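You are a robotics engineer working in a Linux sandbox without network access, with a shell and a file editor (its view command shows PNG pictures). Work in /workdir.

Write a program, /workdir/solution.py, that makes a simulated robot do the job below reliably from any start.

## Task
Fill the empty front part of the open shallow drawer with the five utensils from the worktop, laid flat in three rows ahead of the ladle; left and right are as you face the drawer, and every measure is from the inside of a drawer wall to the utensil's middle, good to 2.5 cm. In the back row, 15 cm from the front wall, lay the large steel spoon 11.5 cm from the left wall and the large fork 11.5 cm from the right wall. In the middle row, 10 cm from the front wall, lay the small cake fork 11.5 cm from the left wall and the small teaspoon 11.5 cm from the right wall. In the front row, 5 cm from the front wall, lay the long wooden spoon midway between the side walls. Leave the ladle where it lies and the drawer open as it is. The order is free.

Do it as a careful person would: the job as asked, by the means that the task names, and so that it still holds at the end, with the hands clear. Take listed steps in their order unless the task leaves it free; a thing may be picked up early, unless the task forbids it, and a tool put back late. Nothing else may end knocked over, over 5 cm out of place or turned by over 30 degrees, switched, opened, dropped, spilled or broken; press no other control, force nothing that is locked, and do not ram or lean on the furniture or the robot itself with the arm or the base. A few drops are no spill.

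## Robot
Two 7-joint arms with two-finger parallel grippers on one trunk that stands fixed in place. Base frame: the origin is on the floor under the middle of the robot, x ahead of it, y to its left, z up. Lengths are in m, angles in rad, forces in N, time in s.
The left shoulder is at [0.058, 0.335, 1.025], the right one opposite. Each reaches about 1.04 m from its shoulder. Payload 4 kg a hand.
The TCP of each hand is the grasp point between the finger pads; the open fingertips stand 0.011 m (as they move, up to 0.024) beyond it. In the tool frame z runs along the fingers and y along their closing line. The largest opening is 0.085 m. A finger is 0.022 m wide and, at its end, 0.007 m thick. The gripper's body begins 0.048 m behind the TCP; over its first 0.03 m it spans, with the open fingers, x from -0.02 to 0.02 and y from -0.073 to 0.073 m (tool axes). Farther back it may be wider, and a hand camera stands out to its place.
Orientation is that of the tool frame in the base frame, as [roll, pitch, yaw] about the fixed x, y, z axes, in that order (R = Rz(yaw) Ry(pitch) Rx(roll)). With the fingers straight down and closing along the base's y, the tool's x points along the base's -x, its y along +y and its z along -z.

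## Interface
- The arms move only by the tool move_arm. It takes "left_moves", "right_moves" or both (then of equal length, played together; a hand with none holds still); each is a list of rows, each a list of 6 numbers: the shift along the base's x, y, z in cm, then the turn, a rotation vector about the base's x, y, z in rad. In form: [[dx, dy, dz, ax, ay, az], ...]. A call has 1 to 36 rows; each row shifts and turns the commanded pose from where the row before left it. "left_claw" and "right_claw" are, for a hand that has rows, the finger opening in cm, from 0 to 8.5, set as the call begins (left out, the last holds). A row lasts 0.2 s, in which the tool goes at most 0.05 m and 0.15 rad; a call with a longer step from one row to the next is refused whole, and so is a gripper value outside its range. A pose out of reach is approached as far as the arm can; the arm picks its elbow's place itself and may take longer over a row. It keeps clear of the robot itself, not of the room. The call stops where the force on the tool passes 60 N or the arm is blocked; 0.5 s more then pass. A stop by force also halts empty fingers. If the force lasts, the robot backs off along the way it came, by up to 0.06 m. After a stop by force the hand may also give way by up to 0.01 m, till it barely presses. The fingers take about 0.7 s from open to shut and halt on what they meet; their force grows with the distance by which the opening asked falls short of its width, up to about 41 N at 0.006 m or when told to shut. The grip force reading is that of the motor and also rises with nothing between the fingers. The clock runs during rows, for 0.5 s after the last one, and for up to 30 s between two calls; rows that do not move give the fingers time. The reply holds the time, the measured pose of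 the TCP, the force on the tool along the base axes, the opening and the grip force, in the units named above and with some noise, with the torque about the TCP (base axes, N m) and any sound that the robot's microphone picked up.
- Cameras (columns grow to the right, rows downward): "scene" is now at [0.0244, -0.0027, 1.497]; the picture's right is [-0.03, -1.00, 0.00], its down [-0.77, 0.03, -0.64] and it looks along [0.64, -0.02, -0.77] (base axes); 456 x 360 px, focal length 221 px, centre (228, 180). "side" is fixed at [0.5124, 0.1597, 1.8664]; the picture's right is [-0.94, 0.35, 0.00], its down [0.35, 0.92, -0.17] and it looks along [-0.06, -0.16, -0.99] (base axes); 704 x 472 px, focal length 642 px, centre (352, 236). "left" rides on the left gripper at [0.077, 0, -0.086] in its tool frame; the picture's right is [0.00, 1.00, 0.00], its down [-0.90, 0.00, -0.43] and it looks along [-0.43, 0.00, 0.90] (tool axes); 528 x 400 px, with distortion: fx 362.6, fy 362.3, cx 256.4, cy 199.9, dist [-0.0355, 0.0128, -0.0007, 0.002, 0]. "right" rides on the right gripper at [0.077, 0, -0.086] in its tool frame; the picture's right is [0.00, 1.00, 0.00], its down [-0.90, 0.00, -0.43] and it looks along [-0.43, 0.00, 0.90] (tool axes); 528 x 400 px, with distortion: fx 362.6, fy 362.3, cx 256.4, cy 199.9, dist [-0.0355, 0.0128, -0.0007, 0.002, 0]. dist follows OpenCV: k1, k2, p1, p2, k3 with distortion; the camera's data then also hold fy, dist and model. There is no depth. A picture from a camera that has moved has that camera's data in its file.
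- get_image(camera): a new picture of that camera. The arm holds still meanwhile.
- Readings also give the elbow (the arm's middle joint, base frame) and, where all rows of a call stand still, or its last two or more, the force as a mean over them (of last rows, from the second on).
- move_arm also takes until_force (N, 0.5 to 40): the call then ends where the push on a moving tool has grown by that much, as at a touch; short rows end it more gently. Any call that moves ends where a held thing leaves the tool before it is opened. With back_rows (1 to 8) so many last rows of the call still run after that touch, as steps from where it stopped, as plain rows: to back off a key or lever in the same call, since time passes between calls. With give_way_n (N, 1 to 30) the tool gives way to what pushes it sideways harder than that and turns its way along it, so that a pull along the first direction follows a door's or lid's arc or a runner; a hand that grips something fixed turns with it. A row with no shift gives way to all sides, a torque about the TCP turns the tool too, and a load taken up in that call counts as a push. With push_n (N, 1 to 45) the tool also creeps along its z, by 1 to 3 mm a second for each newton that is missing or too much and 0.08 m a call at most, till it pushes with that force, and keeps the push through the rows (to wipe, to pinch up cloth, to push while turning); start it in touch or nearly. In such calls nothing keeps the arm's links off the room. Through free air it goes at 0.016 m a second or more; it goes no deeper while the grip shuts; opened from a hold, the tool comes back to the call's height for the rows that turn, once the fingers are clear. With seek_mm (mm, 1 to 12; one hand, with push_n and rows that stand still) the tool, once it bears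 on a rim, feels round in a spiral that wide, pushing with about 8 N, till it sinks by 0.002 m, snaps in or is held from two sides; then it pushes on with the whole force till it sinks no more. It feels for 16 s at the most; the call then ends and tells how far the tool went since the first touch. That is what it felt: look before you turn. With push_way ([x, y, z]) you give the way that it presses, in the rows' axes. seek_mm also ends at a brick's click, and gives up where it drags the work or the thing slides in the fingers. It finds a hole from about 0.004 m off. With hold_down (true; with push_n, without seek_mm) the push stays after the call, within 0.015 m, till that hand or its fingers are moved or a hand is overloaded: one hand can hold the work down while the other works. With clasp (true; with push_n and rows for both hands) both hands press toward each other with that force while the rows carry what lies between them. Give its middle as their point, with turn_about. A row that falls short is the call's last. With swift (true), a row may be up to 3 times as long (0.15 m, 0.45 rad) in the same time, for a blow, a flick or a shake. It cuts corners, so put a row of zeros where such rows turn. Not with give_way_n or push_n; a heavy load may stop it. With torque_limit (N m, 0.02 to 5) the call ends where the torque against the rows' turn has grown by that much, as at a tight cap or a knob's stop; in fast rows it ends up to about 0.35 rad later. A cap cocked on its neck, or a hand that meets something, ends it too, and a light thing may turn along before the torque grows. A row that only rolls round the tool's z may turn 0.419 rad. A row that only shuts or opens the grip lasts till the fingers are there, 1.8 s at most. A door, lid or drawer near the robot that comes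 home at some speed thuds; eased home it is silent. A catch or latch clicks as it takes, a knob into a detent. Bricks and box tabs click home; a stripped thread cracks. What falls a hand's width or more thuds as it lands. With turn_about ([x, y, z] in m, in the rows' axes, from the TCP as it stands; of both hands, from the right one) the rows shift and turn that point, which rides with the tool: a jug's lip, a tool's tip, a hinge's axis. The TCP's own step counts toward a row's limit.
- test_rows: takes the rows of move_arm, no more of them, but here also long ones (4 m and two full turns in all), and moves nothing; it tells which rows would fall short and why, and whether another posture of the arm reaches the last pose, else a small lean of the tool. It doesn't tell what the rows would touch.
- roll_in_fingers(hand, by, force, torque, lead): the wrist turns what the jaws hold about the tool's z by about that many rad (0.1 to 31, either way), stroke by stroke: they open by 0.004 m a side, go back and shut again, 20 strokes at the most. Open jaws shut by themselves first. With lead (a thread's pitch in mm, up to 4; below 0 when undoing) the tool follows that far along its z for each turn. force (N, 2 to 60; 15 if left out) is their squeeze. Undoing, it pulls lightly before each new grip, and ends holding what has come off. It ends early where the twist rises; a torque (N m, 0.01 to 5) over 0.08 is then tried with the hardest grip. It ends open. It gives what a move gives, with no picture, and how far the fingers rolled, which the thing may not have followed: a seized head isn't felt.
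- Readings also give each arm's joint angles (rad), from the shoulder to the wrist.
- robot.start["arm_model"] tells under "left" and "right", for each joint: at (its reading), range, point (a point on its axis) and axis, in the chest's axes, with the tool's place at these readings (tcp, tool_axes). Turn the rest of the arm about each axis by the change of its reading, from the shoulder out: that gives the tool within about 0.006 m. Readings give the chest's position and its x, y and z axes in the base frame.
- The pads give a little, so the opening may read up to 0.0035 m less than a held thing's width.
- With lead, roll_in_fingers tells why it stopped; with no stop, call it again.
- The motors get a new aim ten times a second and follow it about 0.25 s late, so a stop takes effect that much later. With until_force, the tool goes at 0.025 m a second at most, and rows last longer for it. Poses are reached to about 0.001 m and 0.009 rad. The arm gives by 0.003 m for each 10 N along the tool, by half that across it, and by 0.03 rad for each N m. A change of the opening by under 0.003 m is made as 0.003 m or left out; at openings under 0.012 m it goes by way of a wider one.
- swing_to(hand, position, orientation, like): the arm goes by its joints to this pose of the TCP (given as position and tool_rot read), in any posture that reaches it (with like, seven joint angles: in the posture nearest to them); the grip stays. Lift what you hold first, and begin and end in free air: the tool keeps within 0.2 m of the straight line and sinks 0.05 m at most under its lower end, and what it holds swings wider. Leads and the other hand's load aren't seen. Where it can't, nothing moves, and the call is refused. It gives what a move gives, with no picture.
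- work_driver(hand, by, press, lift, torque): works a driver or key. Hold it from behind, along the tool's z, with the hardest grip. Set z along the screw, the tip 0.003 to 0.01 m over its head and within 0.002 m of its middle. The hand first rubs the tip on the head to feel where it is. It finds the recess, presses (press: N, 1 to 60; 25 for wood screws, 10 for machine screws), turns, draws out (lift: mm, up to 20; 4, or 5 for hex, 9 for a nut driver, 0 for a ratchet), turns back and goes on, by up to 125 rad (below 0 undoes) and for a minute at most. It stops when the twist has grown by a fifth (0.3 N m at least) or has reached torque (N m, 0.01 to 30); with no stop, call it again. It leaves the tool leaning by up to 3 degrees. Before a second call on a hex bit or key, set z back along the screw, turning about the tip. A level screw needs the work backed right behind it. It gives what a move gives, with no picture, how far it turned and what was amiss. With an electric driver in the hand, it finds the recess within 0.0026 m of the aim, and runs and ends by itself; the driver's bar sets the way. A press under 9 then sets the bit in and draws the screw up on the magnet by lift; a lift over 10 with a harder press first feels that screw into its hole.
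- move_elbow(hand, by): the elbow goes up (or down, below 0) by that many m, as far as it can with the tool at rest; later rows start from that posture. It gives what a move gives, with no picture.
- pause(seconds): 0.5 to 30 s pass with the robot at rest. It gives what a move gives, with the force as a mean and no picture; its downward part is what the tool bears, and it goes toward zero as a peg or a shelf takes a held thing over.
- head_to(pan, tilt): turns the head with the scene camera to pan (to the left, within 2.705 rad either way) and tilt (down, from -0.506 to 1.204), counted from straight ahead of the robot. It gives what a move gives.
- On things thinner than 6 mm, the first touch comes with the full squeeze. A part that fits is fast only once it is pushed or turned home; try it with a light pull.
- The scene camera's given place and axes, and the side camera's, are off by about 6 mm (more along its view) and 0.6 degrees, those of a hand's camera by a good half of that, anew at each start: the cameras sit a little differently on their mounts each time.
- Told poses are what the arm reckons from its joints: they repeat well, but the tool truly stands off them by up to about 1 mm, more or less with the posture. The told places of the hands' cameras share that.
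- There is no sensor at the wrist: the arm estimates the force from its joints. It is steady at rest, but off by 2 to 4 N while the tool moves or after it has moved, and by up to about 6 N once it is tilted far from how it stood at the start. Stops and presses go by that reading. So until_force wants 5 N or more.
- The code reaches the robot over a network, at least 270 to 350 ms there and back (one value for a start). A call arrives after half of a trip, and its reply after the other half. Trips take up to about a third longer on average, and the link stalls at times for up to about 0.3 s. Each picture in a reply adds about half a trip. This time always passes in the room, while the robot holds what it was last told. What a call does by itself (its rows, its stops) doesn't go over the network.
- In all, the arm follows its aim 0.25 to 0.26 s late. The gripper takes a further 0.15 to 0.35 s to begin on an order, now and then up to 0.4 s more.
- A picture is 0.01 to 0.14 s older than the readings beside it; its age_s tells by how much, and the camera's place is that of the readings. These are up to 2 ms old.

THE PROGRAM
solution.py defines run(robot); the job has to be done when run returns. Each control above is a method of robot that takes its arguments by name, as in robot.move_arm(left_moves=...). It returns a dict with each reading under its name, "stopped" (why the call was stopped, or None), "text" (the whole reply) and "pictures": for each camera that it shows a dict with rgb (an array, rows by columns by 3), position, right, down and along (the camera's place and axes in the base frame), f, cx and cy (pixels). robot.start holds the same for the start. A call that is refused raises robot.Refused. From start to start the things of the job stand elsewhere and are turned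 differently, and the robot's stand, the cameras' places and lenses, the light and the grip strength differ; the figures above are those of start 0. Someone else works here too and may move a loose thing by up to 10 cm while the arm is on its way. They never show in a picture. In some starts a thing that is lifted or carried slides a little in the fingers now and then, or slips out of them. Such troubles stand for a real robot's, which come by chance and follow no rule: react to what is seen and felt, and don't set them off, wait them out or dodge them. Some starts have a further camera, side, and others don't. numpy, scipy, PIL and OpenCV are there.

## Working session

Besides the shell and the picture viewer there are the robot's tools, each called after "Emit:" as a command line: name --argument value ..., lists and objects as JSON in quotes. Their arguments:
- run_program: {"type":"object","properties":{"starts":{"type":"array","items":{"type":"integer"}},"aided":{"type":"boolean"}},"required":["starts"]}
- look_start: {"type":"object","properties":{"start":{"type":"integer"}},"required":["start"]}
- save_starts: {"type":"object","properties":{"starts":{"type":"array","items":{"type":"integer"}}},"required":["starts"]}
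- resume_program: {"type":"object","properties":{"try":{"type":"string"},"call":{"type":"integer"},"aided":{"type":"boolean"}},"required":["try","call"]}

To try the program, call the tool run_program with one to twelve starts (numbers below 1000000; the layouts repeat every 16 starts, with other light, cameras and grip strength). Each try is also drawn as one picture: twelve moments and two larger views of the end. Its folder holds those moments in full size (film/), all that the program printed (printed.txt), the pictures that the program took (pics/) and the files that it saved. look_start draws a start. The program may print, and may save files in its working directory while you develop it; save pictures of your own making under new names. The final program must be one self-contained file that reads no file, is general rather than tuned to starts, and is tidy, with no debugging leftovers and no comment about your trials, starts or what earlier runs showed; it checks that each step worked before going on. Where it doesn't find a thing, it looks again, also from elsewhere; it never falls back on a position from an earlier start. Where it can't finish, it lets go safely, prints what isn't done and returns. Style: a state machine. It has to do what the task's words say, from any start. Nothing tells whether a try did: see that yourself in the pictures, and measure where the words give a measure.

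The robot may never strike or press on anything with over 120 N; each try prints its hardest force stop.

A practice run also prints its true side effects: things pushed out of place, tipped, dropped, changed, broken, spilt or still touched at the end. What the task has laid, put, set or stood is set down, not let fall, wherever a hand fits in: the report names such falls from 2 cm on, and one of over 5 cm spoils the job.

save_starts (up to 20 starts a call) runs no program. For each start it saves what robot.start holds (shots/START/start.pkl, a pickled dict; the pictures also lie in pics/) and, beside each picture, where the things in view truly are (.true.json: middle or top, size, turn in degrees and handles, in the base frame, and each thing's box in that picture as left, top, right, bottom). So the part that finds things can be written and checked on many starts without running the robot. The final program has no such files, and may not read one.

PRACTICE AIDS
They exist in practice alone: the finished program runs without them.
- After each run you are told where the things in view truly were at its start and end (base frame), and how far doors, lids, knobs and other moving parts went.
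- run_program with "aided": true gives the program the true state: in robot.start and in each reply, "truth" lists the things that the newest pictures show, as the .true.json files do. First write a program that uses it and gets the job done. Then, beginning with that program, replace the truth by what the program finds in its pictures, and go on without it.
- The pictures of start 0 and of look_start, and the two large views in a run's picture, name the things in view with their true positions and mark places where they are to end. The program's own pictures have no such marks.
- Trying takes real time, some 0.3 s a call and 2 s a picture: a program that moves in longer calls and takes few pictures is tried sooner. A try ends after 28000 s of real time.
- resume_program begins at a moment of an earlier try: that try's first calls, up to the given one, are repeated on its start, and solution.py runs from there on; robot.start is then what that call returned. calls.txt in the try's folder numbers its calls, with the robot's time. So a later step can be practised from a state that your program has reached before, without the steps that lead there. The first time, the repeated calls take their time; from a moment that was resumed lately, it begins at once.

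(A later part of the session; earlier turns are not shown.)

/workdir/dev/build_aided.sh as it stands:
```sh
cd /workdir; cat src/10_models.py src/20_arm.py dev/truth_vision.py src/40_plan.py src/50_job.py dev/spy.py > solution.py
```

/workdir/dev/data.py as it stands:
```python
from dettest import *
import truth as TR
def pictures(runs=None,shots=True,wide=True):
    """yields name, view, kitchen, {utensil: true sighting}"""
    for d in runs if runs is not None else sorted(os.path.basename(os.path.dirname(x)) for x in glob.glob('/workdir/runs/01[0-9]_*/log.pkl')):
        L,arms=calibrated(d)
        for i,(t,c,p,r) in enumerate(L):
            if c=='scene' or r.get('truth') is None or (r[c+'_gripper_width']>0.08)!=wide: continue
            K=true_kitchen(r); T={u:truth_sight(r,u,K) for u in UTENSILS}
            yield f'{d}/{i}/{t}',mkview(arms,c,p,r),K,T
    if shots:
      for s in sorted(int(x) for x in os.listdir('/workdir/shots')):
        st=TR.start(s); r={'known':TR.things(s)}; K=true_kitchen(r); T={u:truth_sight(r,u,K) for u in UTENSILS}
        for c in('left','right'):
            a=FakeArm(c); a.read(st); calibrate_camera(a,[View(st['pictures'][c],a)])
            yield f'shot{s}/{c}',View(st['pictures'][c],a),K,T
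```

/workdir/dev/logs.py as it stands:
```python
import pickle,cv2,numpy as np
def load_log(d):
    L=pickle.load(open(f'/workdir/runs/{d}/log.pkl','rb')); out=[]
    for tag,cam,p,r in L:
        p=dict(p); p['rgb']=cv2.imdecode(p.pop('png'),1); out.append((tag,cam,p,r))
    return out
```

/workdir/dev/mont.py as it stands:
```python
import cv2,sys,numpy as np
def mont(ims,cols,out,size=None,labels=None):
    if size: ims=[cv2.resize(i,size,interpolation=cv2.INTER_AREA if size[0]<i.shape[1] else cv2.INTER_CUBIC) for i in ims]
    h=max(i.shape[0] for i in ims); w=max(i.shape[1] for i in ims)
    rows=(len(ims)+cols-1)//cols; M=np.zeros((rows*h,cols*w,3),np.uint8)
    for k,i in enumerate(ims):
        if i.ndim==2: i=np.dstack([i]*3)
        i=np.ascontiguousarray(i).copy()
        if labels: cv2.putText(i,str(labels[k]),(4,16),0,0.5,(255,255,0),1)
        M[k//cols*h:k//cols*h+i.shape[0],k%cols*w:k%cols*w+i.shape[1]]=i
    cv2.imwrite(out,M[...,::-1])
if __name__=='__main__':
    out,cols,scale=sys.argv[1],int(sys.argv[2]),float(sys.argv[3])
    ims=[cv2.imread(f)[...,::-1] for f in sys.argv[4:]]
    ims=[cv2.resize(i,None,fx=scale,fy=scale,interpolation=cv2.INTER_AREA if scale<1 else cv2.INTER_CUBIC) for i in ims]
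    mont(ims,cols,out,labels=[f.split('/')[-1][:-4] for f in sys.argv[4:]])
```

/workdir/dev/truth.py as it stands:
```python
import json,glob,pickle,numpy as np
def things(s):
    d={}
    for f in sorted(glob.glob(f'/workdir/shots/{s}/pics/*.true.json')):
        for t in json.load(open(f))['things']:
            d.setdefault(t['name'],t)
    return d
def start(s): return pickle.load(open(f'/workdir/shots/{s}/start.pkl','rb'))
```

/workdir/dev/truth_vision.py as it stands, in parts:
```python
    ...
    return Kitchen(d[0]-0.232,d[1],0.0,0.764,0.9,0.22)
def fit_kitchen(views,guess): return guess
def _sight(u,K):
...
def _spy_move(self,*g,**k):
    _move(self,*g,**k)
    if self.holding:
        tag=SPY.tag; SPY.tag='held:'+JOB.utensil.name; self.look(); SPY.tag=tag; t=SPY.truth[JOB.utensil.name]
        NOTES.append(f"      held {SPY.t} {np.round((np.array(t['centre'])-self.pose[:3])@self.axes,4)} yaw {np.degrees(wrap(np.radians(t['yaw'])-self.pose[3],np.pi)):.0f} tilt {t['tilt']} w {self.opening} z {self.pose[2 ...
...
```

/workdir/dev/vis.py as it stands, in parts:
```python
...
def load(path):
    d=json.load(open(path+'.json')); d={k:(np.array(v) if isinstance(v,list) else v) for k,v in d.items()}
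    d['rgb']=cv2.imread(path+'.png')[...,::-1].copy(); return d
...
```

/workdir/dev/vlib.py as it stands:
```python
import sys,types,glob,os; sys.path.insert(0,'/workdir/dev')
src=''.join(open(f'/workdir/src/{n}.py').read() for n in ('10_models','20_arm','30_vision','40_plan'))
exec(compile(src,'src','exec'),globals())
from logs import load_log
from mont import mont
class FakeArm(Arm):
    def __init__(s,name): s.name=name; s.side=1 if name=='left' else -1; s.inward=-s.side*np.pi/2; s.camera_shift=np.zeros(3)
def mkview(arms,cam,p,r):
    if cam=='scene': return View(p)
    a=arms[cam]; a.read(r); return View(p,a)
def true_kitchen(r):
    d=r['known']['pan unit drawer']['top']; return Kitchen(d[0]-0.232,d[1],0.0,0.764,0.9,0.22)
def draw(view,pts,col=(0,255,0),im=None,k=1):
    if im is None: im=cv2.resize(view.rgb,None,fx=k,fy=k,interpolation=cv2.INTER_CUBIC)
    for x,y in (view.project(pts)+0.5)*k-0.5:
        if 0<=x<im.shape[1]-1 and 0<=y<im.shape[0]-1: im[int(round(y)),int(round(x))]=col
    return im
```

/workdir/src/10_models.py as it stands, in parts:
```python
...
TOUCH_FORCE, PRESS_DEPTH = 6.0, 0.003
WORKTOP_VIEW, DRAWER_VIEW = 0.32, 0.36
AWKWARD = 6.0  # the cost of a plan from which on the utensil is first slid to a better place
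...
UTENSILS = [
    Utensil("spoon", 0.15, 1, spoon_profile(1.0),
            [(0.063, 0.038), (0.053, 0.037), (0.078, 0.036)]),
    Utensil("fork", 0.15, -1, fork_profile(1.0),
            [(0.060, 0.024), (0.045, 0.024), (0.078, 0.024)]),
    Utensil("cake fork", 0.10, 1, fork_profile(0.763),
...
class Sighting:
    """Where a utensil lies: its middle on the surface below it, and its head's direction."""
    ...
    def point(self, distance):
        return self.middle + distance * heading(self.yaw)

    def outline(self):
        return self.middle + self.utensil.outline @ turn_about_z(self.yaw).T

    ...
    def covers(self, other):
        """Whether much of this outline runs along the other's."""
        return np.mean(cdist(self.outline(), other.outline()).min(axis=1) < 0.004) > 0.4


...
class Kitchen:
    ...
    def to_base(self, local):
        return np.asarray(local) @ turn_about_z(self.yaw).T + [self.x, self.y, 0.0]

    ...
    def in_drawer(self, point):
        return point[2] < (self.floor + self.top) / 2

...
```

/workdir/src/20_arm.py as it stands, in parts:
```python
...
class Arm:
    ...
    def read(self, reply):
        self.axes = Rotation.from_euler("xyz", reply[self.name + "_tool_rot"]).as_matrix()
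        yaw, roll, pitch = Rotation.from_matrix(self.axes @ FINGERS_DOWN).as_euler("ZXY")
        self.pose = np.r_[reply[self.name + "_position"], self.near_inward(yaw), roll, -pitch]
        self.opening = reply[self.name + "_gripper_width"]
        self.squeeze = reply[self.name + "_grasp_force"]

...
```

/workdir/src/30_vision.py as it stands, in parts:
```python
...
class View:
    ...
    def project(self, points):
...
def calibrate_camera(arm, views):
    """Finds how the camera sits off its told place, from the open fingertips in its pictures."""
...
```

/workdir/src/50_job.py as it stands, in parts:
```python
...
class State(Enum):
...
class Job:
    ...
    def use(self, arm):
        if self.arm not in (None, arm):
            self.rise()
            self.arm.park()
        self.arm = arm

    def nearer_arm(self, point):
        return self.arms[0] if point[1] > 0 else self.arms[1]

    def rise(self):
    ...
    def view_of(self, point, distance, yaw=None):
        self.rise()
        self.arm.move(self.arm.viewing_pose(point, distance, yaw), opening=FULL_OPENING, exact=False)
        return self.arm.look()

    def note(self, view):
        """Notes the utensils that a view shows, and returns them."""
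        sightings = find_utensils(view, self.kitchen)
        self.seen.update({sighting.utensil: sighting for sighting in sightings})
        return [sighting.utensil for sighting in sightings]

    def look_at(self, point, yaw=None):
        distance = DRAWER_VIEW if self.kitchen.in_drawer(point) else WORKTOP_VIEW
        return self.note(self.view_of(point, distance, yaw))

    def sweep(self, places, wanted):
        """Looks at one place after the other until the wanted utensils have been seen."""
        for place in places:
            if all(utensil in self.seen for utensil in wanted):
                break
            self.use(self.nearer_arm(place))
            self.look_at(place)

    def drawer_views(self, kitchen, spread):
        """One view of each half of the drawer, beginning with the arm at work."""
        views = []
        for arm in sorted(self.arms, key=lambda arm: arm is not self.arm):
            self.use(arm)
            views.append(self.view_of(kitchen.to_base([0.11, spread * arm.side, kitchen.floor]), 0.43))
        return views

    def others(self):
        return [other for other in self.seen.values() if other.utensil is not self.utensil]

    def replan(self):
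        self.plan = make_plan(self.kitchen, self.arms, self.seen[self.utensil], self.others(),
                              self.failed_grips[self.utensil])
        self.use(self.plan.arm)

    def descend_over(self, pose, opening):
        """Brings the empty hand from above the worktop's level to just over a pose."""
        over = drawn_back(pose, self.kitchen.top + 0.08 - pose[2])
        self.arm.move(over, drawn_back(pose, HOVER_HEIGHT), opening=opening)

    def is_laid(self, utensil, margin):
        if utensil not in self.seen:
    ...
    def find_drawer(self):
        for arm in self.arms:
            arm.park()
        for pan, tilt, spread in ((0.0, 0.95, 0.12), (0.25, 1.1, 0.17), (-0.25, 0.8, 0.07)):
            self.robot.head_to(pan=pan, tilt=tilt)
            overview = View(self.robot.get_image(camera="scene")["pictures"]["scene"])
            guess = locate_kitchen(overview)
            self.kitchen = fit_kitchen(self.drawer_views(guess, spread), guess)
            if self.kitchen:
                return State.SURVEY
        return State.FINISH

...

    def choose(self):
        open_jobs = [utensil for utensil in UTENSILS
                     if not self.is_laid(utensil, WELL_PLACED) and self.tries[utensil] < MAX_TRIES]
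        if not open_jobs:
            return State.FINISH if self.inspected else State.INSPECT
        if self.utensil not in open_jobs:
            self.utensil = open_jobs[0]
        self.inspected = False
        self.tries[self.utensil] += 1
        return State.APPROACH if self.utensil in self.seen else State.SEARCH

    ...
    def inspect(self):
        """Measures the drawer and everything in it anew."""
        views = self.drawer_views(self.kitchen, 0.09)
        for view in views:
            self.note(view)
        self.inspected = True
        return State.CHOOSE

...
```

```bash
cd /workdir/dev && cat > tune.py <<'EOF'
from vlib import *
import pickle,warnings; warnings.simplefilter('ignore')
D=pickle.load(open('cands.pkl','rb'))
G={}
for d in D: d['s']=Sighting(UTENSILS[d['u']],d['mid'],d['yaw']); G.setdefault(d['name'],[]).append(d)
if os.path.exists('cov.pkl') and os.path.getmtime('cov.pkl')>os.path.getmtime('cands.pkl'): COV=pickle.load(open('cov.pkl','rb'))
else:
    COV={n:np.array([[np.linalg.norm(a['mid']-b['mid'])<0.2 and a['s'].covers(b['s']) for b in g] for a in g]) for n,g in G.items()}; pickle.dump(COV,open('cov.pkl','wb'))
def parts(u,kind):
    s=u.outline[:,0]/u.length; w=u.outline[:,1]
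    if kind==2: return [s>0.17,s<=0.17]
    if kind==4: return [(s>0.17)&(w>0),(s>0.17)&(w<0),(s<=0.17)&(w>0),(s<=0.17)&(w<0)]
    if kind==5: return [s<-0.44,(s>=-0.44)&(s<0.13),(s>=0.13)&(s<0.29),(s>=0.29)&(s<0.47),s>=0.47]
    if kind==6: return [s<-0.44,(s>=-0.44)&(s<0.13)&(w>0),(s>=-0.44)&(s<0.13)&(w<0),(s>=0.13)&(s<0.4)&(w>0),(s>=0.13)&(s<0.4)&(w<0),s>=0.4]
    if kind==7: return [s<-0.48,(s>=-0.48)&(s<0.13)&(w>0),(s>=-0.48)&(s<0.13)&(w<0),(s>=0.13)&(s<0.3),(s>=0.3)&(s<0.48),s>=0.48]
    if kind==8: return [(s>=a)&(s<b)&(w*g>0) for a,b in((-1,-0.4),(-0.4,0.13),(0.13,0.32),(0.32,1)) for g in(1,-1)]
    if kind==9: return [(s>=a)&(s<b)&(w*g>0) for a,b in((-0.48,-0.15),(-0.15,0.13),(0.13,0.3),(0.3,0.48)) for g in(1,-1)]+[s<-0.48,s>=0.48]
P={k:[parts(u,k) for u in UTENSILS] for k in(2,4,5,6,7,8,9)}
def score(d,kind,c0,k,offs,eps):
    C=d['C']; on=C[0]; off=C[offs].mean(0)
    r=np.maximum(on-k*off,0)/(on+c0)
    m=np.array([r[p&d['vis']].mean() for p in P[kind][d['u']] if (p&d['vis']).sum()>=0.4*p.sum()] or [0])+eps
    return np.exp(np.log(m).mean())-eps
def evaluate(f,show=False):
    T=[];F=[];lost=[]
    for n,g in G.items():
        S=np.array([f(d) for d in g]); kept=[]
        for i in np.argsort(-S):
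            if not COV[n][i,kept].any(): kept.append(i)
        for i in kept:
            if g[i]['share']>0.8: (T if g[i]['err']<0.012 else F).append((S[i],g[i]))
        for u in range(5):
            c=[i for i,d in enumerate(g) if d['u']==u and d['err']<0.006 and d['share']>0.85]
            if c and not any(g[i]['u']==u and g[i]['err']<0.012 for i in kept): lost.append((S[c[0]],g[c[0]]))
    T.sort(key=lambda x:x[0]); F.sort(key=lambda x:-x[0]); t=np.array([x[0] for x in T]); ff=np.array([x[0] for x in F])
    if show: return T,F,lost
    return min((t<th).sum()+(ff>=th).sum() for th in t),len(lost),t[[0,3,10,len(t)//2]].round(2),ff[[0,3,10,50]].round(2)
if __name__=='__main__':
  res=[]
  for a in product((5,7,8,9),(0.01,0.03),(0,1,1.5),([3,4,5],),(0.03,)):
    res.append((*evaluate(lambda d:score(d,*a)),a))
  for r in sorted(res,key=lambda r:r[0]+r[1])[:10]: print(r)
  T,F,lost=evaluate(lambda d:score(d,*sorted(res,key=lambda r:r[0]+r[1])[0][-1]),True)
  pickle.dump([[(s,{k:v for k,v in d.items() if k!='s'}) for s,d in X] for X in (T[:8],F[:16],lost)],open('worst.pkl','wb'))
EOF
python3 tune.py
cat > showworst.py <<'EOF'
from data import *
T,F,lost=pickle.load(open('worst.pkl','rb')); want=[('T',x) for x in T[:6]]+[('F',x) for x in F[:12]]+[('L',x) for x in lost[:6]]
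ims={}
for name,v,K,_ in pictures():
    for j,(k,(s,d)) in enumerate(want):
        if d['name']==name:
            S=Sighting(UTENSILS[d['u']],d['mid'],d['yaw']); im=draw(v,S.outline()[::2],k=1); c=v.project(S.middle).astype(int)
            im=np.pad(im,((140,140),(140,140),(0,0)))[c[1]:c[1]+280,c[0]+20:c[0]+260]; ims[j]=(im,f'{k} {S.utensil.name} {s:.2f}')
mont([ims[j][0] for j in sorted(ims)],6,'a.png',labels=[ims[j][1] for j in sorted(ims)])
EOF
python3 showworst.py
```

```text
(np.int64(126), 8, array([0.49, 0.53, 0.58, 0.8 ]), array([0.88, 0.86, 0.83, 0.75]), (7, 0.01, 0, [3, 4, 5], 0.03))
(np.int64(128), 13, array([0.11, 0.18, 0.28, 0.51]), array([0.63, 0.53, 0.52, 0.46]), (5, 0.01, 1, [3, 4, 5], 0.03))
(np.int64(128), 17, array([0.12, 0.2 , 0.26, 0.49]), array([0.59, 0.54, 0.49, 0.43]), (7, 0.01, 1, [3, 4, 5], 0.03))
(np.int64(140), 7, array([0.54, 0.58, 0.63, 0.81]), array([0.86, 0.85, 0.83, 0.78]), (5, 0.01, 0, [3, 4, 5], 0.03))
(np.int64(133), 14, array([0.1 , 0.14, 0.21, 0.41]), array([0.52, 0.45, 0.43, 0.36]), (7, 0.03, 1, [3, 4, 5], 0.03))
(np.int64(144), 4, array([0.52, 0.56, 0.62, 0.81]), array([0.87, 0.86, 0.84, 0.79]), (9, 0.01, 0, [3, 4, 5], 0.03))
(np.int64(133), 16, array([0.08, 0.14, 0.2 , 0.39]), array([0.46, 0.43, 0.41, 0.35]), (9, 0.03, 1, [3, 4, 5], 0.03))
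(np.int64(129), 21, array([0.09, 0.18, 0.25, 0.47]), array([0.53, 0.51, 0.48, 0.42]), (9, 0.01, 1, [3, 4, 5], 0.03))
(np.int64(128), 25, array([0.04, 0.14, 0.18, 0.43]), array([0.57, 0.46, 0.45, 0.39]), (5, 0.01, 1.5, [3, 4, 5], 0.03))
(np.int64(144), 9, array([0.1 , 0.16, 0.21, 0.42]), array([0.55, 0.47, 0.46, 0.39]), (5, 0.03, 1, [3, 4, 5], 0.03))
```

View /workdir/dev/a.png

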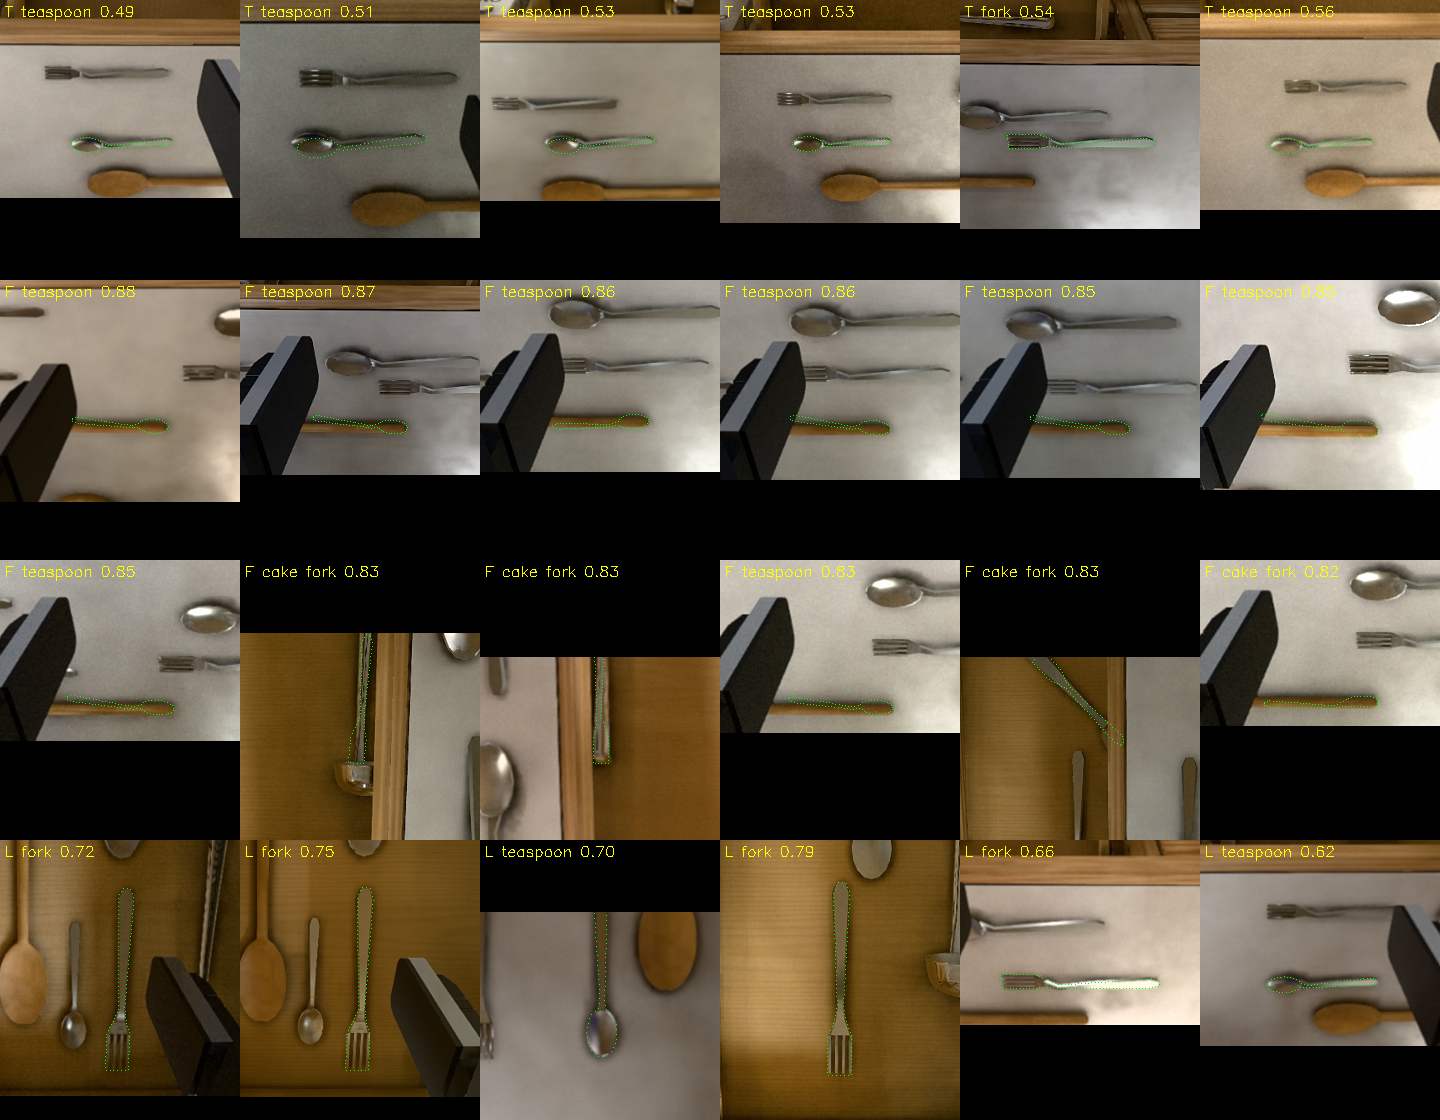

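```bash
cd /workdir && python3 - <<'EOF'
p='src/10_models.py'; s=open(p).read()
s=s.replace('WORKTOP_VIEW, DRAWER_VIEW = 0.32, 0.36','VIEW_DISTANCE, WIDE_VIEW_DISTANCE = 0.34, 0.42')
open(p,'w').write(s)
p='src/50_job.py'; s=open(p).read()
s=s.replace('''        distance = DRAWER_VIEW if self.kitchen.in_drawer(point) else WORKTOP_VIEW
        return self.note(self.view_of(point, distance, yaw))
''','''        return self.note(self.view_of(point, VIEW_DISTANCE, yaw))
''')
a=s.index('    def drawer_views'); b=s.index('    def others')
s=s[:a]+'''    def drawer_view(self, kitchen, spread):
        """A view of the working arm's half of the drawer, with its front and side walls."""
        middle = kitchen.to_base([0.11, spread * self.arm.side, kitchen.floor])
        return self.view_of(middle, WIDE_VIEW_DISTANCE)

'''+s[b:]
a=s.index("            self.kitchen = fit_kitchen(self.drawer_views"); b=s.index('    def choose')
s=s[:a]+'''            views = []
            for arm in self.arms:
                self.use(arm)
                worktop = guess.to_base([guess.edge + 0.12, (spread + 0.04) * arm.side, guess.top])
                pair = [self.drawer_view(guess, spread), self.view_of(worktop, VIEW_DISTANCE)]
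                calibrate_camera(arm, pair)
                views += pair
            self.kitchen = fit_kitchen(views, guess)
            if self.kitchen:
                for view in views:
                    self.note(view)
                return State.SURVEY
        return State.FINISH

    def survey(self):
        self.sweep([self.kitchen.to_base([self.kitchen.edge + 0.14, v, self.kitchen.top])
                    for v in (-0.06, 0.06, 0.28, -0.28)], UTENSILS)
        return State.CHOOSE

'''+s[b:]
s=s.replace('''        views = self.drawer_views(self.kitchen, 0.09)
        for view in views:
            self.note(view)
''','''        for arm in sorted(self.arms, key=lambda arm: arm is not self.arm):
            self.use(arm)
            self.note(self.drawer_view(self.kitchen, 0.07))
''')
s=s.replace('''        return self.arms[0] if point[1] > 0 else self.arms[1]
''','''        """The arm on the point's side, or the one at work if the point is near the middle."""
        return self.arms[0] if point[1] > -0.06 * self.arm.side else self.arms[1]
''')
open(p,'w').write(s)
p='dev/truth_vision.py'; s=open(p).read()
s=s.replace("def fit_kitchen","def calibrate_camera(a,v): pass\ndef fit_kitchen").replace("    if self.holding:\n","    if self.holding and len(g)==2 and g[1][2]<g[0][2]+0.001:\n")
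open(p,'w').write(s)
EOF
sh dev/build_aided.sh; python3 -c "import solution"
```

```text
(no output)
```

Emit:
run_program --starts '[16,18,19,21,22,23,24,28,29,30]' --aided true

```text
start 16: the program ran to its end; ended at 690 s after 372 calls; force stops 0; side effects: none; picture: runs/013_start16/film.png
truly, at the start (base frame, m): spoon middle [0.549, 0.116, 0.905], turned -90.0 degrees; pan unit drawer top [0.493, 0.001, 0.764], turned -90.0 degrees; fork middle [0.643, 0.142, 0.905], turned -90.0 degrees; cake fork middle [0.559, -0.132, 0.905], turned -90.0 degrees; teaspoon middle [0.63, -0.121, 0.905], turned -90.0 degrees; wooden spoon middle [0.71, 0.0, 0.908], turned -90.0 degrees; utensil drawer middle [0.45, 0.001, 0.784], slid to 0.26 (shut 0.0, open 0.384); dishwasher power button middle [0.494, -0.303, 0.818], slid to -0.0 (shut 0.0, open 0.004); dishwasher dial middle [0.485, -0.402, 0.818], turned to 0.0 degrees (shut 0.0, open 120.0)
truly, at the end (base frame, m): spoon middle [0.407, 0.119, 0.769], turned -95.0 degrees; pan unit drawer top [0.498, 0.001, 0.764], turned -90.0 degrees; fork middle [0.412, -0.11, 0.769], turned -90.0 degrees; cake fork middle [0.367, 0.111, 0.769], turned -90.0 degrees; teaspoon middle [0.36, -0.111, 0.769], turned -90.0 degrees; wooden spoon middle [0.313, 0.002, 0.772], turned -90.0 degrees; cooker oven dial middle [0.122, 0.582, 0.842], turned to -0.0 degrees (shut 0.0, open 260.0); dishwasher dial middle [0.485, -0.402, 0.818], turned to 0.0 degrees (shut 0.0, open 120.0); cooker front right knob middle [0.007, 0.582, 0.842], turned to 180.0 degrees (shut 180.0, open 0.0)
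truly, parts that move: utensil drawer slides from 0 (shut) to 384 (open) mm: 260 at the start, 254.5 to 260 on the way, 255.3 at the end; dishwasher power button slides from 0 (shut) to 4 (open) mm: -0 at the start, -0 to -0 on the way, -0 at the end; dishwasher dial turns from 0 (shut) to 120 (open) degrees: 0 at the start, 0 to 0 on the way, 0 at the end; cooker front right knob turns from 180 (shut) to 0 (open) degrees: 180 at the start, 180 to 180 on the way, 180 at the end; cooker oven dial turns from 0 (shut) to 260 (open) degrees: -0 at the start, -0 to -0 on the way, -0 at the end; foil drawer slides from 0 (shut) to 384 (open) mm: 0 at the start, 0 to 0 on the way, 0 at the end; pan cupboard door turns from 0 (shut) to 100 (open) degrees: 0 at the start, 0 to 0 on the way, 0 at the end
   stop 94.1 stopped in row 9 (left hand): the held thing left the tool; the comman
SET_DOWN: the utensil slipped out of the fingers
   stop 159.0 stopped in row 13 (right hand): the held thing left the tool; the comm
CARRY: the utensil slipped out of the fingers
   stop 401.4 stopped in row 1 (right hand): the held thing left the tool; the comma
The grip on the fork failed.
All five utensils are laid.

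start 18: the program ran to its end; ended at 265 s after 147 calls; force stops 0; side effects: none; picture: runs/013_start18/film.png
truly, at the start (base frame, m): spoon middle [0.555, 0.256, 0.905], turned -90.0 degrees; pan unit drawer top [0.493, 0.001, 0.764], turned -90.0 degrees; fork middle [0.653, 0.213, 0.905], turned -90.0 degrees; cake fork middle [0.559, -0.037, 0.905], turned -90.0 degrees; teaspoon middle [0.648, -0.063, 0.905], turned -90.0 degrees; wooden spoon middle [0.716, 0.066, 0.908], turned -90.0 degrees; utensil drawer middle [0.45, 0.001, 0.784], slid to 0.26 (shut 0.0, open 0.384); dishwasher power button middle [0.494, -0.303, 0.818], slid to -0.0 (shut 0.0, open 0.004); dishwasher dial middle [0.485, -0.402, 0.818], turned to 0.0 degrees (shut 0.0, open 120.0)
truly, at the end (base frame, m): spoon middle [0.412, 0.113, 0.769], turned -91.0 degrees; pan unit drawer top [0.493, 0.001, 0.764], turned -90.0 degrees; fork middle [0.41, -0.109, 0.769], turned -90.0 degrees; cake fork middle [0.362, 0.112, 0.769], turned -90.0 degrees; teaspoon middle [0.362, -0.11, 0.769], turned -91.0 degrees; wooden spoon middle [0.312, 0.001, 0.772], turned -90.0 degrees; cooker oven dial middle [0.122, 0.582, 0.842], turned to -0.0 degrees (shut 0.0, open 260.0); dishwasher dial middle [0.485, -0.402, 0.818], turned to 0.0 degrees (shut 0.0, open 120.0); coffee jug middle [0.328, 0.87, 1.008], turned 60.0 degrees; cooker front right knob middle [0.007, 0.582, 0.842], turned to 180.0 degrees (shut 180.0, open 0.0)
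truly, parts that move: utensil drawer slides from 0 (shut) to 384 (open) mm: 260 at the start, 260 to 260 on the way, 260 at the end; dishwasher power button slides from 0 (shut) to 4 (open) mm: -0 at the start, -0 to -0 on the way, -0 at the end; dishwasher dial turns from 0 (shut) to 120 (open) degrees: 0 at the start, 0 to 0 on the way, 0 at the end; cooker oven dial turns from 0 (shut) to 260 (open) degrees: -0 at the start, -0 to -0 on the way, -0 at the end; cooker front right knob turns from 180 (shut) to 0 (open) degrees: 180 at the start, 180 to 180 on the way, 180 at the end; foil drawer slides from 0 (shut) to 384 (open) mm: 0 at the start, 0 to 0 on the way, 0 at the end; pan cupboard door turns from 0 (shut) to 100 (open) degrees: 0 at the start, 0 to 0 on the way, 0 at the end
All five utensils are laid.

start 19: the program ran to its end; ended at 283 s after 160 calls; force stops 0; side effects: none; picture: runs/013_start19/film.png
truly, at the start (base frame, m): spoon middle [0.549, 0.155, 0.905], turned -90.0 degrees; pan unit drawer top [0.493, 0.002, 0.764], turned -90.0 degrees; fork middle [0.625, 0.145, 0.905], turned -90.0 degrees; cake fork middle [0.532, -0.115, 0.905], turned -90.0 degrees; teaspoon middle [0.643, -0.09, 0.905], turned -90.0 degrees; wooden spoon middle [0.715, 0.015, 0.908], turned -90.0 degrees; dishwasher power button middle [0.494, -0.303, 0.818], slid to -0.0 (shut 0.0, open 0.004); utensil drawer middle [0.45, 0.002, 0.784], slid to 0.26 (shut 0.0, open 0.384); dishwasher dial middle [0.485, -0.402, 0.818], turned to 0.0 degrees (shut 0.0, open 120.0)
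truly, at the end (base frame, m): spoon middle [0.411, 0.114, 0.769], turned -91.0 degrees; pan unit drawer top [0.493, 0.002, 0.764], turned -90.0 degrees; fork middle [0.412, -0.11, 0.769], turned -90.0 degrees; cake fork middle [0.361, 0.113, 0.769], turned -90.0 degrees; teaspoon middle [0.361, -0.111, 0.769], turned -90.0 degrees; wooden spoon middle [0.312, 0.002, 0.772], turned -90.0 degrees; cooker oven dial middle [0.122, 0.582, 0.842], turned to 0.0 degrees (shut 0.0, open 260.0); dishwasher dial middle [0.485, -0.402, 0.818], turned to 0.0 degrees (shut 0.0, open 120.0)
truly, parts that move: dishwasher power button slides from 0 (shut) to 4 (open) mm: -0 at the start, -0 to -0 on the way, -0 at the end; utensil drawer slides from 0 (shut) to 384 (open) mm: 260 at the start, 260 to 260 on the way, 260 at the end; dishwasher dial turns from 0 (shut) to 120 (open) degrees: 0 at the start, 0 to 0 on the way, 0 at the end; cooker oven dial turns from 0 (shut) to 260 (open) degrees: 0 at the start, 0 to 0 on the way, 0 at the end; foil drawer slides from 0 (shut) to 384 (open) mm: 0 at the start, 0 to 0 on the way, 0 at the end; pan cupboard door turns from 0 (shut) to 100 (open) degrees: 0 at the start, 0 to 0 on the way, 0 at the end
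   stop 56.0 stopped in row 3 (left hand): the held thing left the tool; the comman
CARRY: the utensil slipped out of the fingers
All five utensils are laid.

start 21: the program ran to its end; ended at 703 s after 507 calls; force stops 0; side effects: cake fork was dropped, not set down; cake fork was let fall 17 cm into its place; picture: runs/013_start21/film.png
truly, at the start (base frame, m): spoon middle [0.553, 0.18, 0.905], turned -90.0 degrees; pan unit drawer top [0.493, -0.049, 0.764], turned -90.0 degrees; fork middle [0.624, 0.115, 0.905], turned -90.0 degrees; cake fork middle [0.55, -0.17, 0.905], turned -90.0 degrees; teaspoon middle [0.627, -0.22, 0.905], turned -90.0 degrees; wooden spoon middle [0.682, -0.031, 0.908], turned -90.0 degrees; dishwasher power button middle [0.494, -0.353, 0.818], slid to -0.0 (shut 0.0, open 0.004); utensil drawer middle [0.45, -0.049, 0.784], slid to 0.26 (shut 0.0, open 0.384); dishwasher dial middle [0.485, -0.452, 0.818], turned to 0.0 degrees (shut 0.0, open 120.0); cooker oven dial middle [0.122, 0.532, 0.842], turned to -0.0 degrees (shut 0.0, open 260.0); coffee maker middle [0.34, 0.912, 1.069], turned -90.0 degrees
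truly, at the end (base frame, m): spoon middle [0.554, 0.181, 0.905], turned -88.0 degrees; pan unit drawer top [0.495, -0.049, 0.764], turned -90.0 degrees; fork middle [0.624, 0.115, 0.905], turned -90.0 degrees; cake fork middle [0.448, 0.102, 0.768], turned -141.0 degrees; teaspoon middle [0.362, -0.161, 0.769], turned -91.0 degrees; wooden spoon middle [0.531, 0.071, 0.908], turned -88.0 degrees; cooker oven dial middle [0.122, 0.532, 0.842], turned to -0.0 degrees (shut 0.0, open 260.0); dishwasher dial middle [0.485, -0.452, 0.818], turned to 0.0 degrees (shut 0.0, open 120.0); cooker front right knob middle [0.007, 0.532, 0.842], turned to 180.0 degrees (shut 180.0, open 0.0)
truly, parts that move: dishwasher power button slides from 0 (shut) to 4 (open) mm: -0 at the start, -0 to -0 on the way, -0 at the end; utensil drawer slides from 0 (shut) to 384 (open) mm: 260 at the start, 257.5 to 260 on the way, 257.5 at the end; dishwasher dial turns from 0 (shut) to 120 (open) degrees: 0 at the start, 0 to 0 on the way, 0 at the end; cooker oven dial turns from 0 (shut) to 260 (open) degrees: -0 at the start, -0 to -0 on the way, -0 at the end; cooker front right knob turns from 180 (shut) to 0 (open) degrees: 180 at the start, 180 to 180 on the way, 180 at the end; kettle lid turns from 0 (shut) to 82 (open) degrees: -0 at the start, -0 to -0 on the way, -0 at the end; foil drawer slides from 0 (shut) to 384 (open) mm: 0 at the start, 0 to 0 on the way, 0 at the end; pan cupboard door turns from 0 (shut) to 100 (open) degrees: 0 at the start, 0 to 0 on the way, 0 at the end
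   stop 293.3 stopped in row 9 (right hand): the held thing left the tool; the comma
CARRY: the utensil slipped out of the fingers
Not laid in place: spoon, fork, cake fork, wooden spoon

start 22: the program ran to its end; ended at 279 s after 144 calls; force stops 0; side effects: none; picture: runs/013_start22/film.png
truly, at the start (base frame, m): spoon middle [0.498, 0.2, 0.905], turned -90.0 degrees; pan unit drawer top [0.443, -0.049, 0.764], turned -90.0 degrees; fork middle [0.56, 0.134, 0.905], turned -90.0 degrees; cake fork middle [0.48, -0.122, 0.905], turned -90.0 degrees; teaspoon middle [0.579, -0.114, 0.905], turned -90.0 degrees; wooden spoon middle [0.63, 0.002, 0.908], turned -90.0 degrees; dishwasher power button middle [0.444, -0.353, 0.818], slid to -0.0 (shut 0.0, open 0.004); utensil drawer middle [0.4, -0.049, 0.784], slid to 0.26 (shut 0.0, open 0.384); dishwasher dial middle [0.435, -0.452, 0.818], turned to 0.0 degrees (shut 0.0, open 120.0)
truly, at the end (base frame, m): spoon middle [0.361, 0.063, 0.769], turned -90.0 degrees; pan unit drawer top [0.443, -0.049, 0.764], turned -90.0 degrees; fork middle [0.362, -0.161, 0.769], turned -90.0 degrees; cake fork middle [0.318, 0.064, 0.769], turned -88.0 degrees; teaspoon middle [0.312, -0.161, 0.769], turned -91.0 degrees; wooden spoon middle [0.261, -0.05, 0.772], turned -90.0 degrees; dishwasher dial middle [0.435, -0.452, 0.818], turned to 0.0 degrees (shut 0.0, open 120.0); coffee filter basket middle [0.279, 0.827, 1.12], turned -130.0 degrees; coffee jug middle [0.278, 0.82, 1.008], turned 60.0 degrees; cooker oven dial middle [0.072, 0.532, 0.842], turned to -0.0 degrees (shut 0.0, open 260.0); dishwasher power button middle [0.444, -0.353, 0.818], slid to -0.0 (shut 0.0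, open 0.004)
truly, parts that move: dishwasher power button slides from 0 (shut) to 4 (open) mm: -0 at the start, -0 to -0 on the way, -0 at the end; utensil drawer slides from 0 (shut) to 384 (open) mm: 260 at the start, 260 to 260 on the way, 260 at the end; dishwasher dial turns from 0 (shut) to 120 (open) degrees: 0 at the start, 0 to 0 on the way, 0 at the end; cooker oven dial turns from 0 (shut) to 260 (open) degrees: -0 at the start, -0 to -0 on the way, -0 at the end; cooker front right knob turns from 180 (shut) to 0 (open) degrees: 180 at the start, 180 to 180 on the way, 180 at the end; foil drawer slides from 0 (shut) to 384 (open) mm: 0 at the start, 0 to 0 on the way, 0 at the end; pan cupboard door turns from 0 (shut) to 100 (open) degrees: 0 at the start, 0 to 0 on the way, 0 at the end
   stop 141.6 stopped in row 9 (right hand): the held thing left the tool; the comma
SET_DOWN: the utensil slipped out of the fingers
All five utensils are laid.

start 23: the program ran to its end; ended at 300 s after 170 calls; force stops 0; side effects: none; picture: runs/013_start23/film.png
truly, at the start (base frame, m): spoon middle [0.536, 0.278, 0.905], turned -90.0 degrees; pan unit drawer top [0.493, 0.051, 0.764], turned -90.0 degrees; fork middle [0.616, 0.28, 0.905], turned -90.0 degrees; cake fork middle [0.55, -0.07, 0.905], turned -90.0 degrees; teaspoon middle [0.622, -0.088, 0.905], turned -90.0 degrees; wooden spoon middle [0.715, 0.057, 0.908], turned -90.0 degrees; dishwasher power button middle [0.494, -0.253, 0.818], slid to -0.0 (shut 0.0, open 0.004); dishwasher dial middle [0.485, -0.352, 0.818], turned to 0.0 degrees (shut 0.0, open 120.0); utensil drawer middle [0.45, 0.051, 0.784], slid to 0.26 (shut 0.0, open 0.384)
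truly, at the end (base frame, m): spoon middle [0.411, 0.163, 0.769], turned -90.0 degrees; pan unit drawer top [0.494, 0.051, 0.764], turned -90.0 degrees; fork middle [0.411, -0.061, 0.769], turned -90.0 degrees; cake fork middle [0.362, 0.162, 0.769], turned -90.0 degrees; teaspoon middle [0.36, -0.06, 0.769], turned 90.0 degrees; wooden spoon middle [0.311, 0.05, 0.772], turned -90.0 degrees; cooker oven dial middle [0.122, 0.632, 0.842], turned to -0.0 degrees (shut 0.0, open 260.0); dishwasher dial middle [0.485, -0.352, 0.818], turned to 0.0 degrees (shut 0.0, open 120.0)
truly, parts that move: dishwasher power button slides from 0 (shut) to 4 (open) mm: -0 at the start, -0 to -0 on the way, -0 at the end; dishwasher dial turns from 0 (shut) to 120 (open) degrees: 0 at the start, 0 to 0 on the way, 0 at the end; utensil drawer slides from 0 (shut) to 384 (open) mm: 260 at the start, 259.4 to 260 on the way, 259.4 at the end; cooker oven dial turns from 0 (shut) to 260 (open) degrees: -0 at the start, -0 to -0 on the way, -0 at the end; cooker front right knob turns from 180 (shut) to 0 (open) degrees: 180 at the start, 180 to 180 on the way, 180 at the end; foil drawer slides from 0 (shut) to 384 (open) mm: 0 at the start, 0 to 0 on the way, 0 at the end; pan cupboard door turns from 0 (shut) to 100 (open) degrees: 0 at the start, 0 to 0 on the way, 0 at the end
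   stop 125.7 stopped in row 3 (right hand): the held thing left the tool; the comma
CARRY: the utensil slipped out of the fingers
   stop 181.7 stopped in row 8 (right hand): the held thing left the tool; the comma
CARRY: the utensil slipped out of the fingers
All five utensils are laid.

start 24: the program ran to its end; ended at 261 s after 143 calls; force stops 0; side effects: none; picture: runs/013_start24/film.png
truly, at the start (base frame, m): spoon middle [0.569, 0.092, 0.905], turned -90.0 degrees; pan unit drawer top [0.493, -0.048, 0.764], turned -90.0 degrees; fork middle [0.612, 0.155, 0.905], turned -90.0 degrees; cake fork middle [0.581, -0.145, 0.905], turned -90.0 degrees; teaspoon middle [0.63, -0.17, 0.905], turned -90.0 degrees; wooden spoon middle [0.683, -0.056, 0.908], turned -90.0 degrees; utensil drawer middle [0.45, -0.048, 0.784], slid to 0.26 (shut 0.0, open 0.384); dishwasher power button middle [0.494, -0.353, 0.818], slid to -0.0 (shut 0.0, open 0.004); ladle middle [0.493, -0.013, 0.801], turned -90.0 degrees; dishwasher dial middle [0.485, -0.452, 0.818], turned to 0.0 degrees (shut 0.0, open 120.0)
truly, at the end (base frame, m): spoon middle [0.411, 0.064, 0.769], turned -90.0 degrees; pan unit drawer top [0.493, -0.048, 0.764], turned -90.0 degrees; fork middle [0.411, -0.158, 0.769], turned -90.0 degrees; cake fork middle [0.361, 0.064, 0.769], turned -90.0 degrees; teaspoon middle [0.361, -0.161, 0.769], turned -90.0 degrees; wooden spoon middle [0.31, -0.047, 0.772], turned -90.0 degrees; cooker oven dial middle [0.122, 0.532, 0.842], turned to -0.0 degrees (shut 0.0, open 260.0); dishwasher dial middle [0.485, -0.452, 0.818], turned to 0.0 degrees (shut 0.0, open 120.0); cooker front right knob middle [0.007, 0.532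, 0.842], turned to 180.0 degrees (shut 180.0, open 0.0)
truly, parts that move: utensil drawer slides from 0 (shut) to 384 (open) mm: 260 at the start, 260 to 260 on the way, 260 at the end; dishwasher power button slides from 0 (shut) to 4 (open) mm: -0 at the start, -0 to -0 on the way, -0 at the end; dishwasher dial turns from 0 (shut) to 120 (open) degrees: 0 at the start, 0 to 0 on the way, 0 at the end; cooker front right knob turns from 180 (shut) to 0 (open) degrees: 180 at the start, 180 to 180 on the way, 180 at the end; cooker oven dial turns from 0 (shut) to 260 (open) degrees: -0 at the start, -0 to -0 on the way, -0 at the end; foil drawer slides from 0 (shut) to 384 (open) mm: 0 at the start, 0 to 0 on the way, 0 at the end; pan cupboard door turns from 0 (shut) to 100 (open) degrees: 0 at the start, 0 to 0 on the way, 0 at the end
All five utensils are laid.

start 28: the program ran to its end; ended at 247 s after 143 calls; force stops 0; side effects: none; picture: runs/013_start28/film.png
truly, at the start (base frame, m): spoon middle [0.514, 0.23, 0.905], turned -90.0 degrees; pan unit drawer top [0.443, 0.001, 0.764], turned -90.0 degrees; fork middle [0.584, 0.198, 0.905], turned -90.0 degrees; cake fork middle [0.5, -0.12, 0.905], turned -90.0 degrees; teaspoon middle [0.596, -0.169, 0.905], turned -90.0 degrees; wooden spoon middle [0.674, -0.02, 0.908], turned -90.0 degrees; dishwasher power button middle [0.444, -0.303, 0.818], slid to -0.0 (shut 0.0, open 0.004); utensil drawer middle [0.4, 0.001, 0.784], slid to 0.26 (shut 0.0, open 0.384); dishwasher dial middle [0.435, -0.402, 0.818], turned to 0.0 degrees (shut 0.0, open 120.0)
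truly, at the end (base frame, m): spoon middle [0.362, 0.112, 0.769], turned -91.0 degrees; pan unit drawer top [0.443, 0.001, 0.764], turned -90.0 degrees; fork middle [0.362, -0.111, 0.769], turned -91.0 degrees; cake fork middle [0.312, 0.113, 0.769], turned -90.0 degrees; teaspoon middle [0.312, -0.11, 0.769], turned -91.0 degrees; wooden spoon middle [0.26, 0.001, 0.772], turned -90.0 degrees; dishwasher dial middle [0.435, -0.402, 0.818], turned to 0.0 degrees (shut 0.0, open 120.0)
truly, parts that move: dishwasher power button slides from 0 (shut) to 4 (open) mm: -0 at the start, -0 to -0 on the way, -0 at the end; utensil drawer slides from 0 (shut) to 384 (open) mm: 260 at the start, 260 to 260 on the way, 260 at the end; dishwasher dial turns from 0 (shut) to 120 (open) degrees: 0 at the start, 0 to 0 on the way, 0 at the end; cooker oven dial turns from 0 (shut) to 260 (open) degrees: -0 at the start, -0 to -0 on the way, -0 at the end; cooker front right knob turns from 180 (shut) to 0 (open) degrees: 180 at the start, 180 to 180 on the way, 180 at the end; foil drawer slides from 0 (shut) to 384 (open) mm: 0 at the start, 0 to 0 on the way, 0 at the end; pan cupboard door turns from 0 (shut) to 100 (open) degrees: 0 at the start, 0 to 0 on the way, 0 at the end
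All five utensils are laid.

start 29: the program ran to its end; ended at 260 s after 152 calls; force stops 0; side effects: none; picture: runs/013_start29/film.png
truly, at the start (base frame, m): spoon middle [0.567, 0.178, 0.905], turned -90.0 degrees; pan unit drawer top [0.493, 0.051, 0.764], turned -90.0 degrees; fork middle [0.649, 0.233, 0.905], turned -90.0 degrees; cake fork middle [0.578, -0.157, 0.905], turned -90.0 degrees; teaspoon middle [0.635, -0.106, 0.905], turned -90.0 degrees; wooden spoon middle [0.726, -0.034, 0.908], turned -90.0 degrees; dishwasher power button middle [0.494, -0.253, 0.818], slid to -0.0 (shut 0.0, open 0.004); utensil drawer middle [0.45, 0.051, 0.784], slid to 0.26 (shut 0.0, open 0.384); ladle middle [0.493, 0.111, 0.801], turned -90.0 degrees; dishwasher dial middle [0.485, -0.352, 0.818], turned to 0.0 degrees (shut 0.0, open 120.0)
truly, at the end (base frame, m): spoon middle [0.412, 0.162, 0.769], turned -91.0 degrees; pan unit drawer top [0.493, 0.051, 0.764], turned -90.0 degrees; fork middle [0.405, -0.061, 0.769], turned -91.0 degrees; cake fork middle [0.362, 0.162, 0.769], turned -90.0 degrees; teaspoon middle [0.362, -0.06, 0.769], turned -90.0 degrees; wooden spoon middle [0.312, 0.052, 0.772], turned -90.0 degrees; dishwasher dial middle [0.485, -0.352, 0.818], turned to 0.0 degrees (shut 0.0, open 120.0)
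truly, parts that move: dishwasher power button slides from 0 (shut) to 4 (open) mm: -0 at the start, -0 to -0 on the way, -0 at the end; utensil drawer slides from 0 (shut) to 384 (open) mm: 260 at the start, 260 to 260 on the way, 260 at the end; dishwasher dial turns from 0 (shut) to 120 (open) degrees: 0 at the start, 0 to 0 on the way, 0 at the end; cooker oven dial turns from 0 (shut) to 260 (open) degrees: -0 at the start, -0 to -0 on the way, -0 at the end; foil drawer slides from 0 (shut) to 384 (open) mm: 0 at the start, 0 to 0 on the way, 0 at the end
   stop 88.6 stopped in row 13 (left hand): the held thing left the tool; the comma
CARRY: the utensil slipped out of the fingers
   stop 183.2 stopped in row 1 (right hand): the held thing left the tool; the comma
CARRY: the utensil slipped out of the fingers
All five utensils are laid.

start 30: the program ran to its end; ended at 252 s after 143 calls; force stops 0; side effects: none; picture: runs/013_start30/film.png
truly, at the start (base frame, m): spoon middle [0.486, 0.217, 0.905], turned -90.0 degrees; pan unit drawer top [0.443, -0.049, 0.764], turned -90.0 degrees; fork middle [0.561, 0.179, 0.905], turned -90.0 degrees; cake fork middle [0.474, -0.148, 0.905], turned -90.0 degrees; teaspoon middle [0.566, -0.195, 0.905], turned -90.0 degrees; wooden spoon middle [0.647, -0.09, 0.908], turned -90.0 degrees; ladle middle [0.443, -0.01, 0.801], turned -90.0 degrees; utensil drawer middle [0.4, -0.049, 0.784], slid to 0.26 (shut 0.0, open 0.384); dishwasher dial middle [0.435, -0.452, 0.818], turned to 0.0 degrees (shut 0.0, open 120.0)
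truly, at the end (base frame, m): spoon middle [0.36, 0.062, 0.769], turned -90.0 degrees; pan unit drawer top [0.443, -0.049, 0.764], turned -90.0 degrees; fork middle [0.362, -0.16, 0.769], turned -90.0 degrees; cake fork middle [0.31, 0.061, 0.769], turned -90.0 degrees; teaspoon middle [0.312, -0.161, 0.769], turned -90.0 degrees; wooden spoon middle [0.262, -0.048, 0.772], turned -90.0 degrees; dishwasher dial middle [0.435, -0.452, 0.818], turned to 0.0 degrees (shut 0.0, open 120.0); cooker oven dial middle [0.072, 0.532, 0.842], turned to 0.0 degrees (shut 0.0, open 260.0); dishwasher power button middle [0.444, -0.353, 0.818], slid to -0.0 (shut 0.0, open 0.004)
truly, parts that move: utensil drawer slides from 0 (shut) to 384 (open) mm: 260 at the start, 260 to 260 on the way, 260 at the end; dishwasher dial turns from 0 (shut) to 120 (open) degrees: 0 at the start, 0 to 0 on the way, 0 at the end; cooker oven dial turns from 0 (shut) to 260 (open) degrees: 0 at the start, 0 to 0 on the way, 0 at the end; dishwasher power button slides from 0 (shut) to 4 (open) mm: -0 at the start, -0 to -0 on the way, -0 at the end; foil drawer slides from 0 (shut) to 384 (open) mm: 0 at the start, 0 to 0 on the way, 0 at the end; pan cupboard door turns from 0 (shut) to 100 (open) degrees: 0 at the start, 0 to 0 on the way, 0 at the end
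All five utensils are laid.
```

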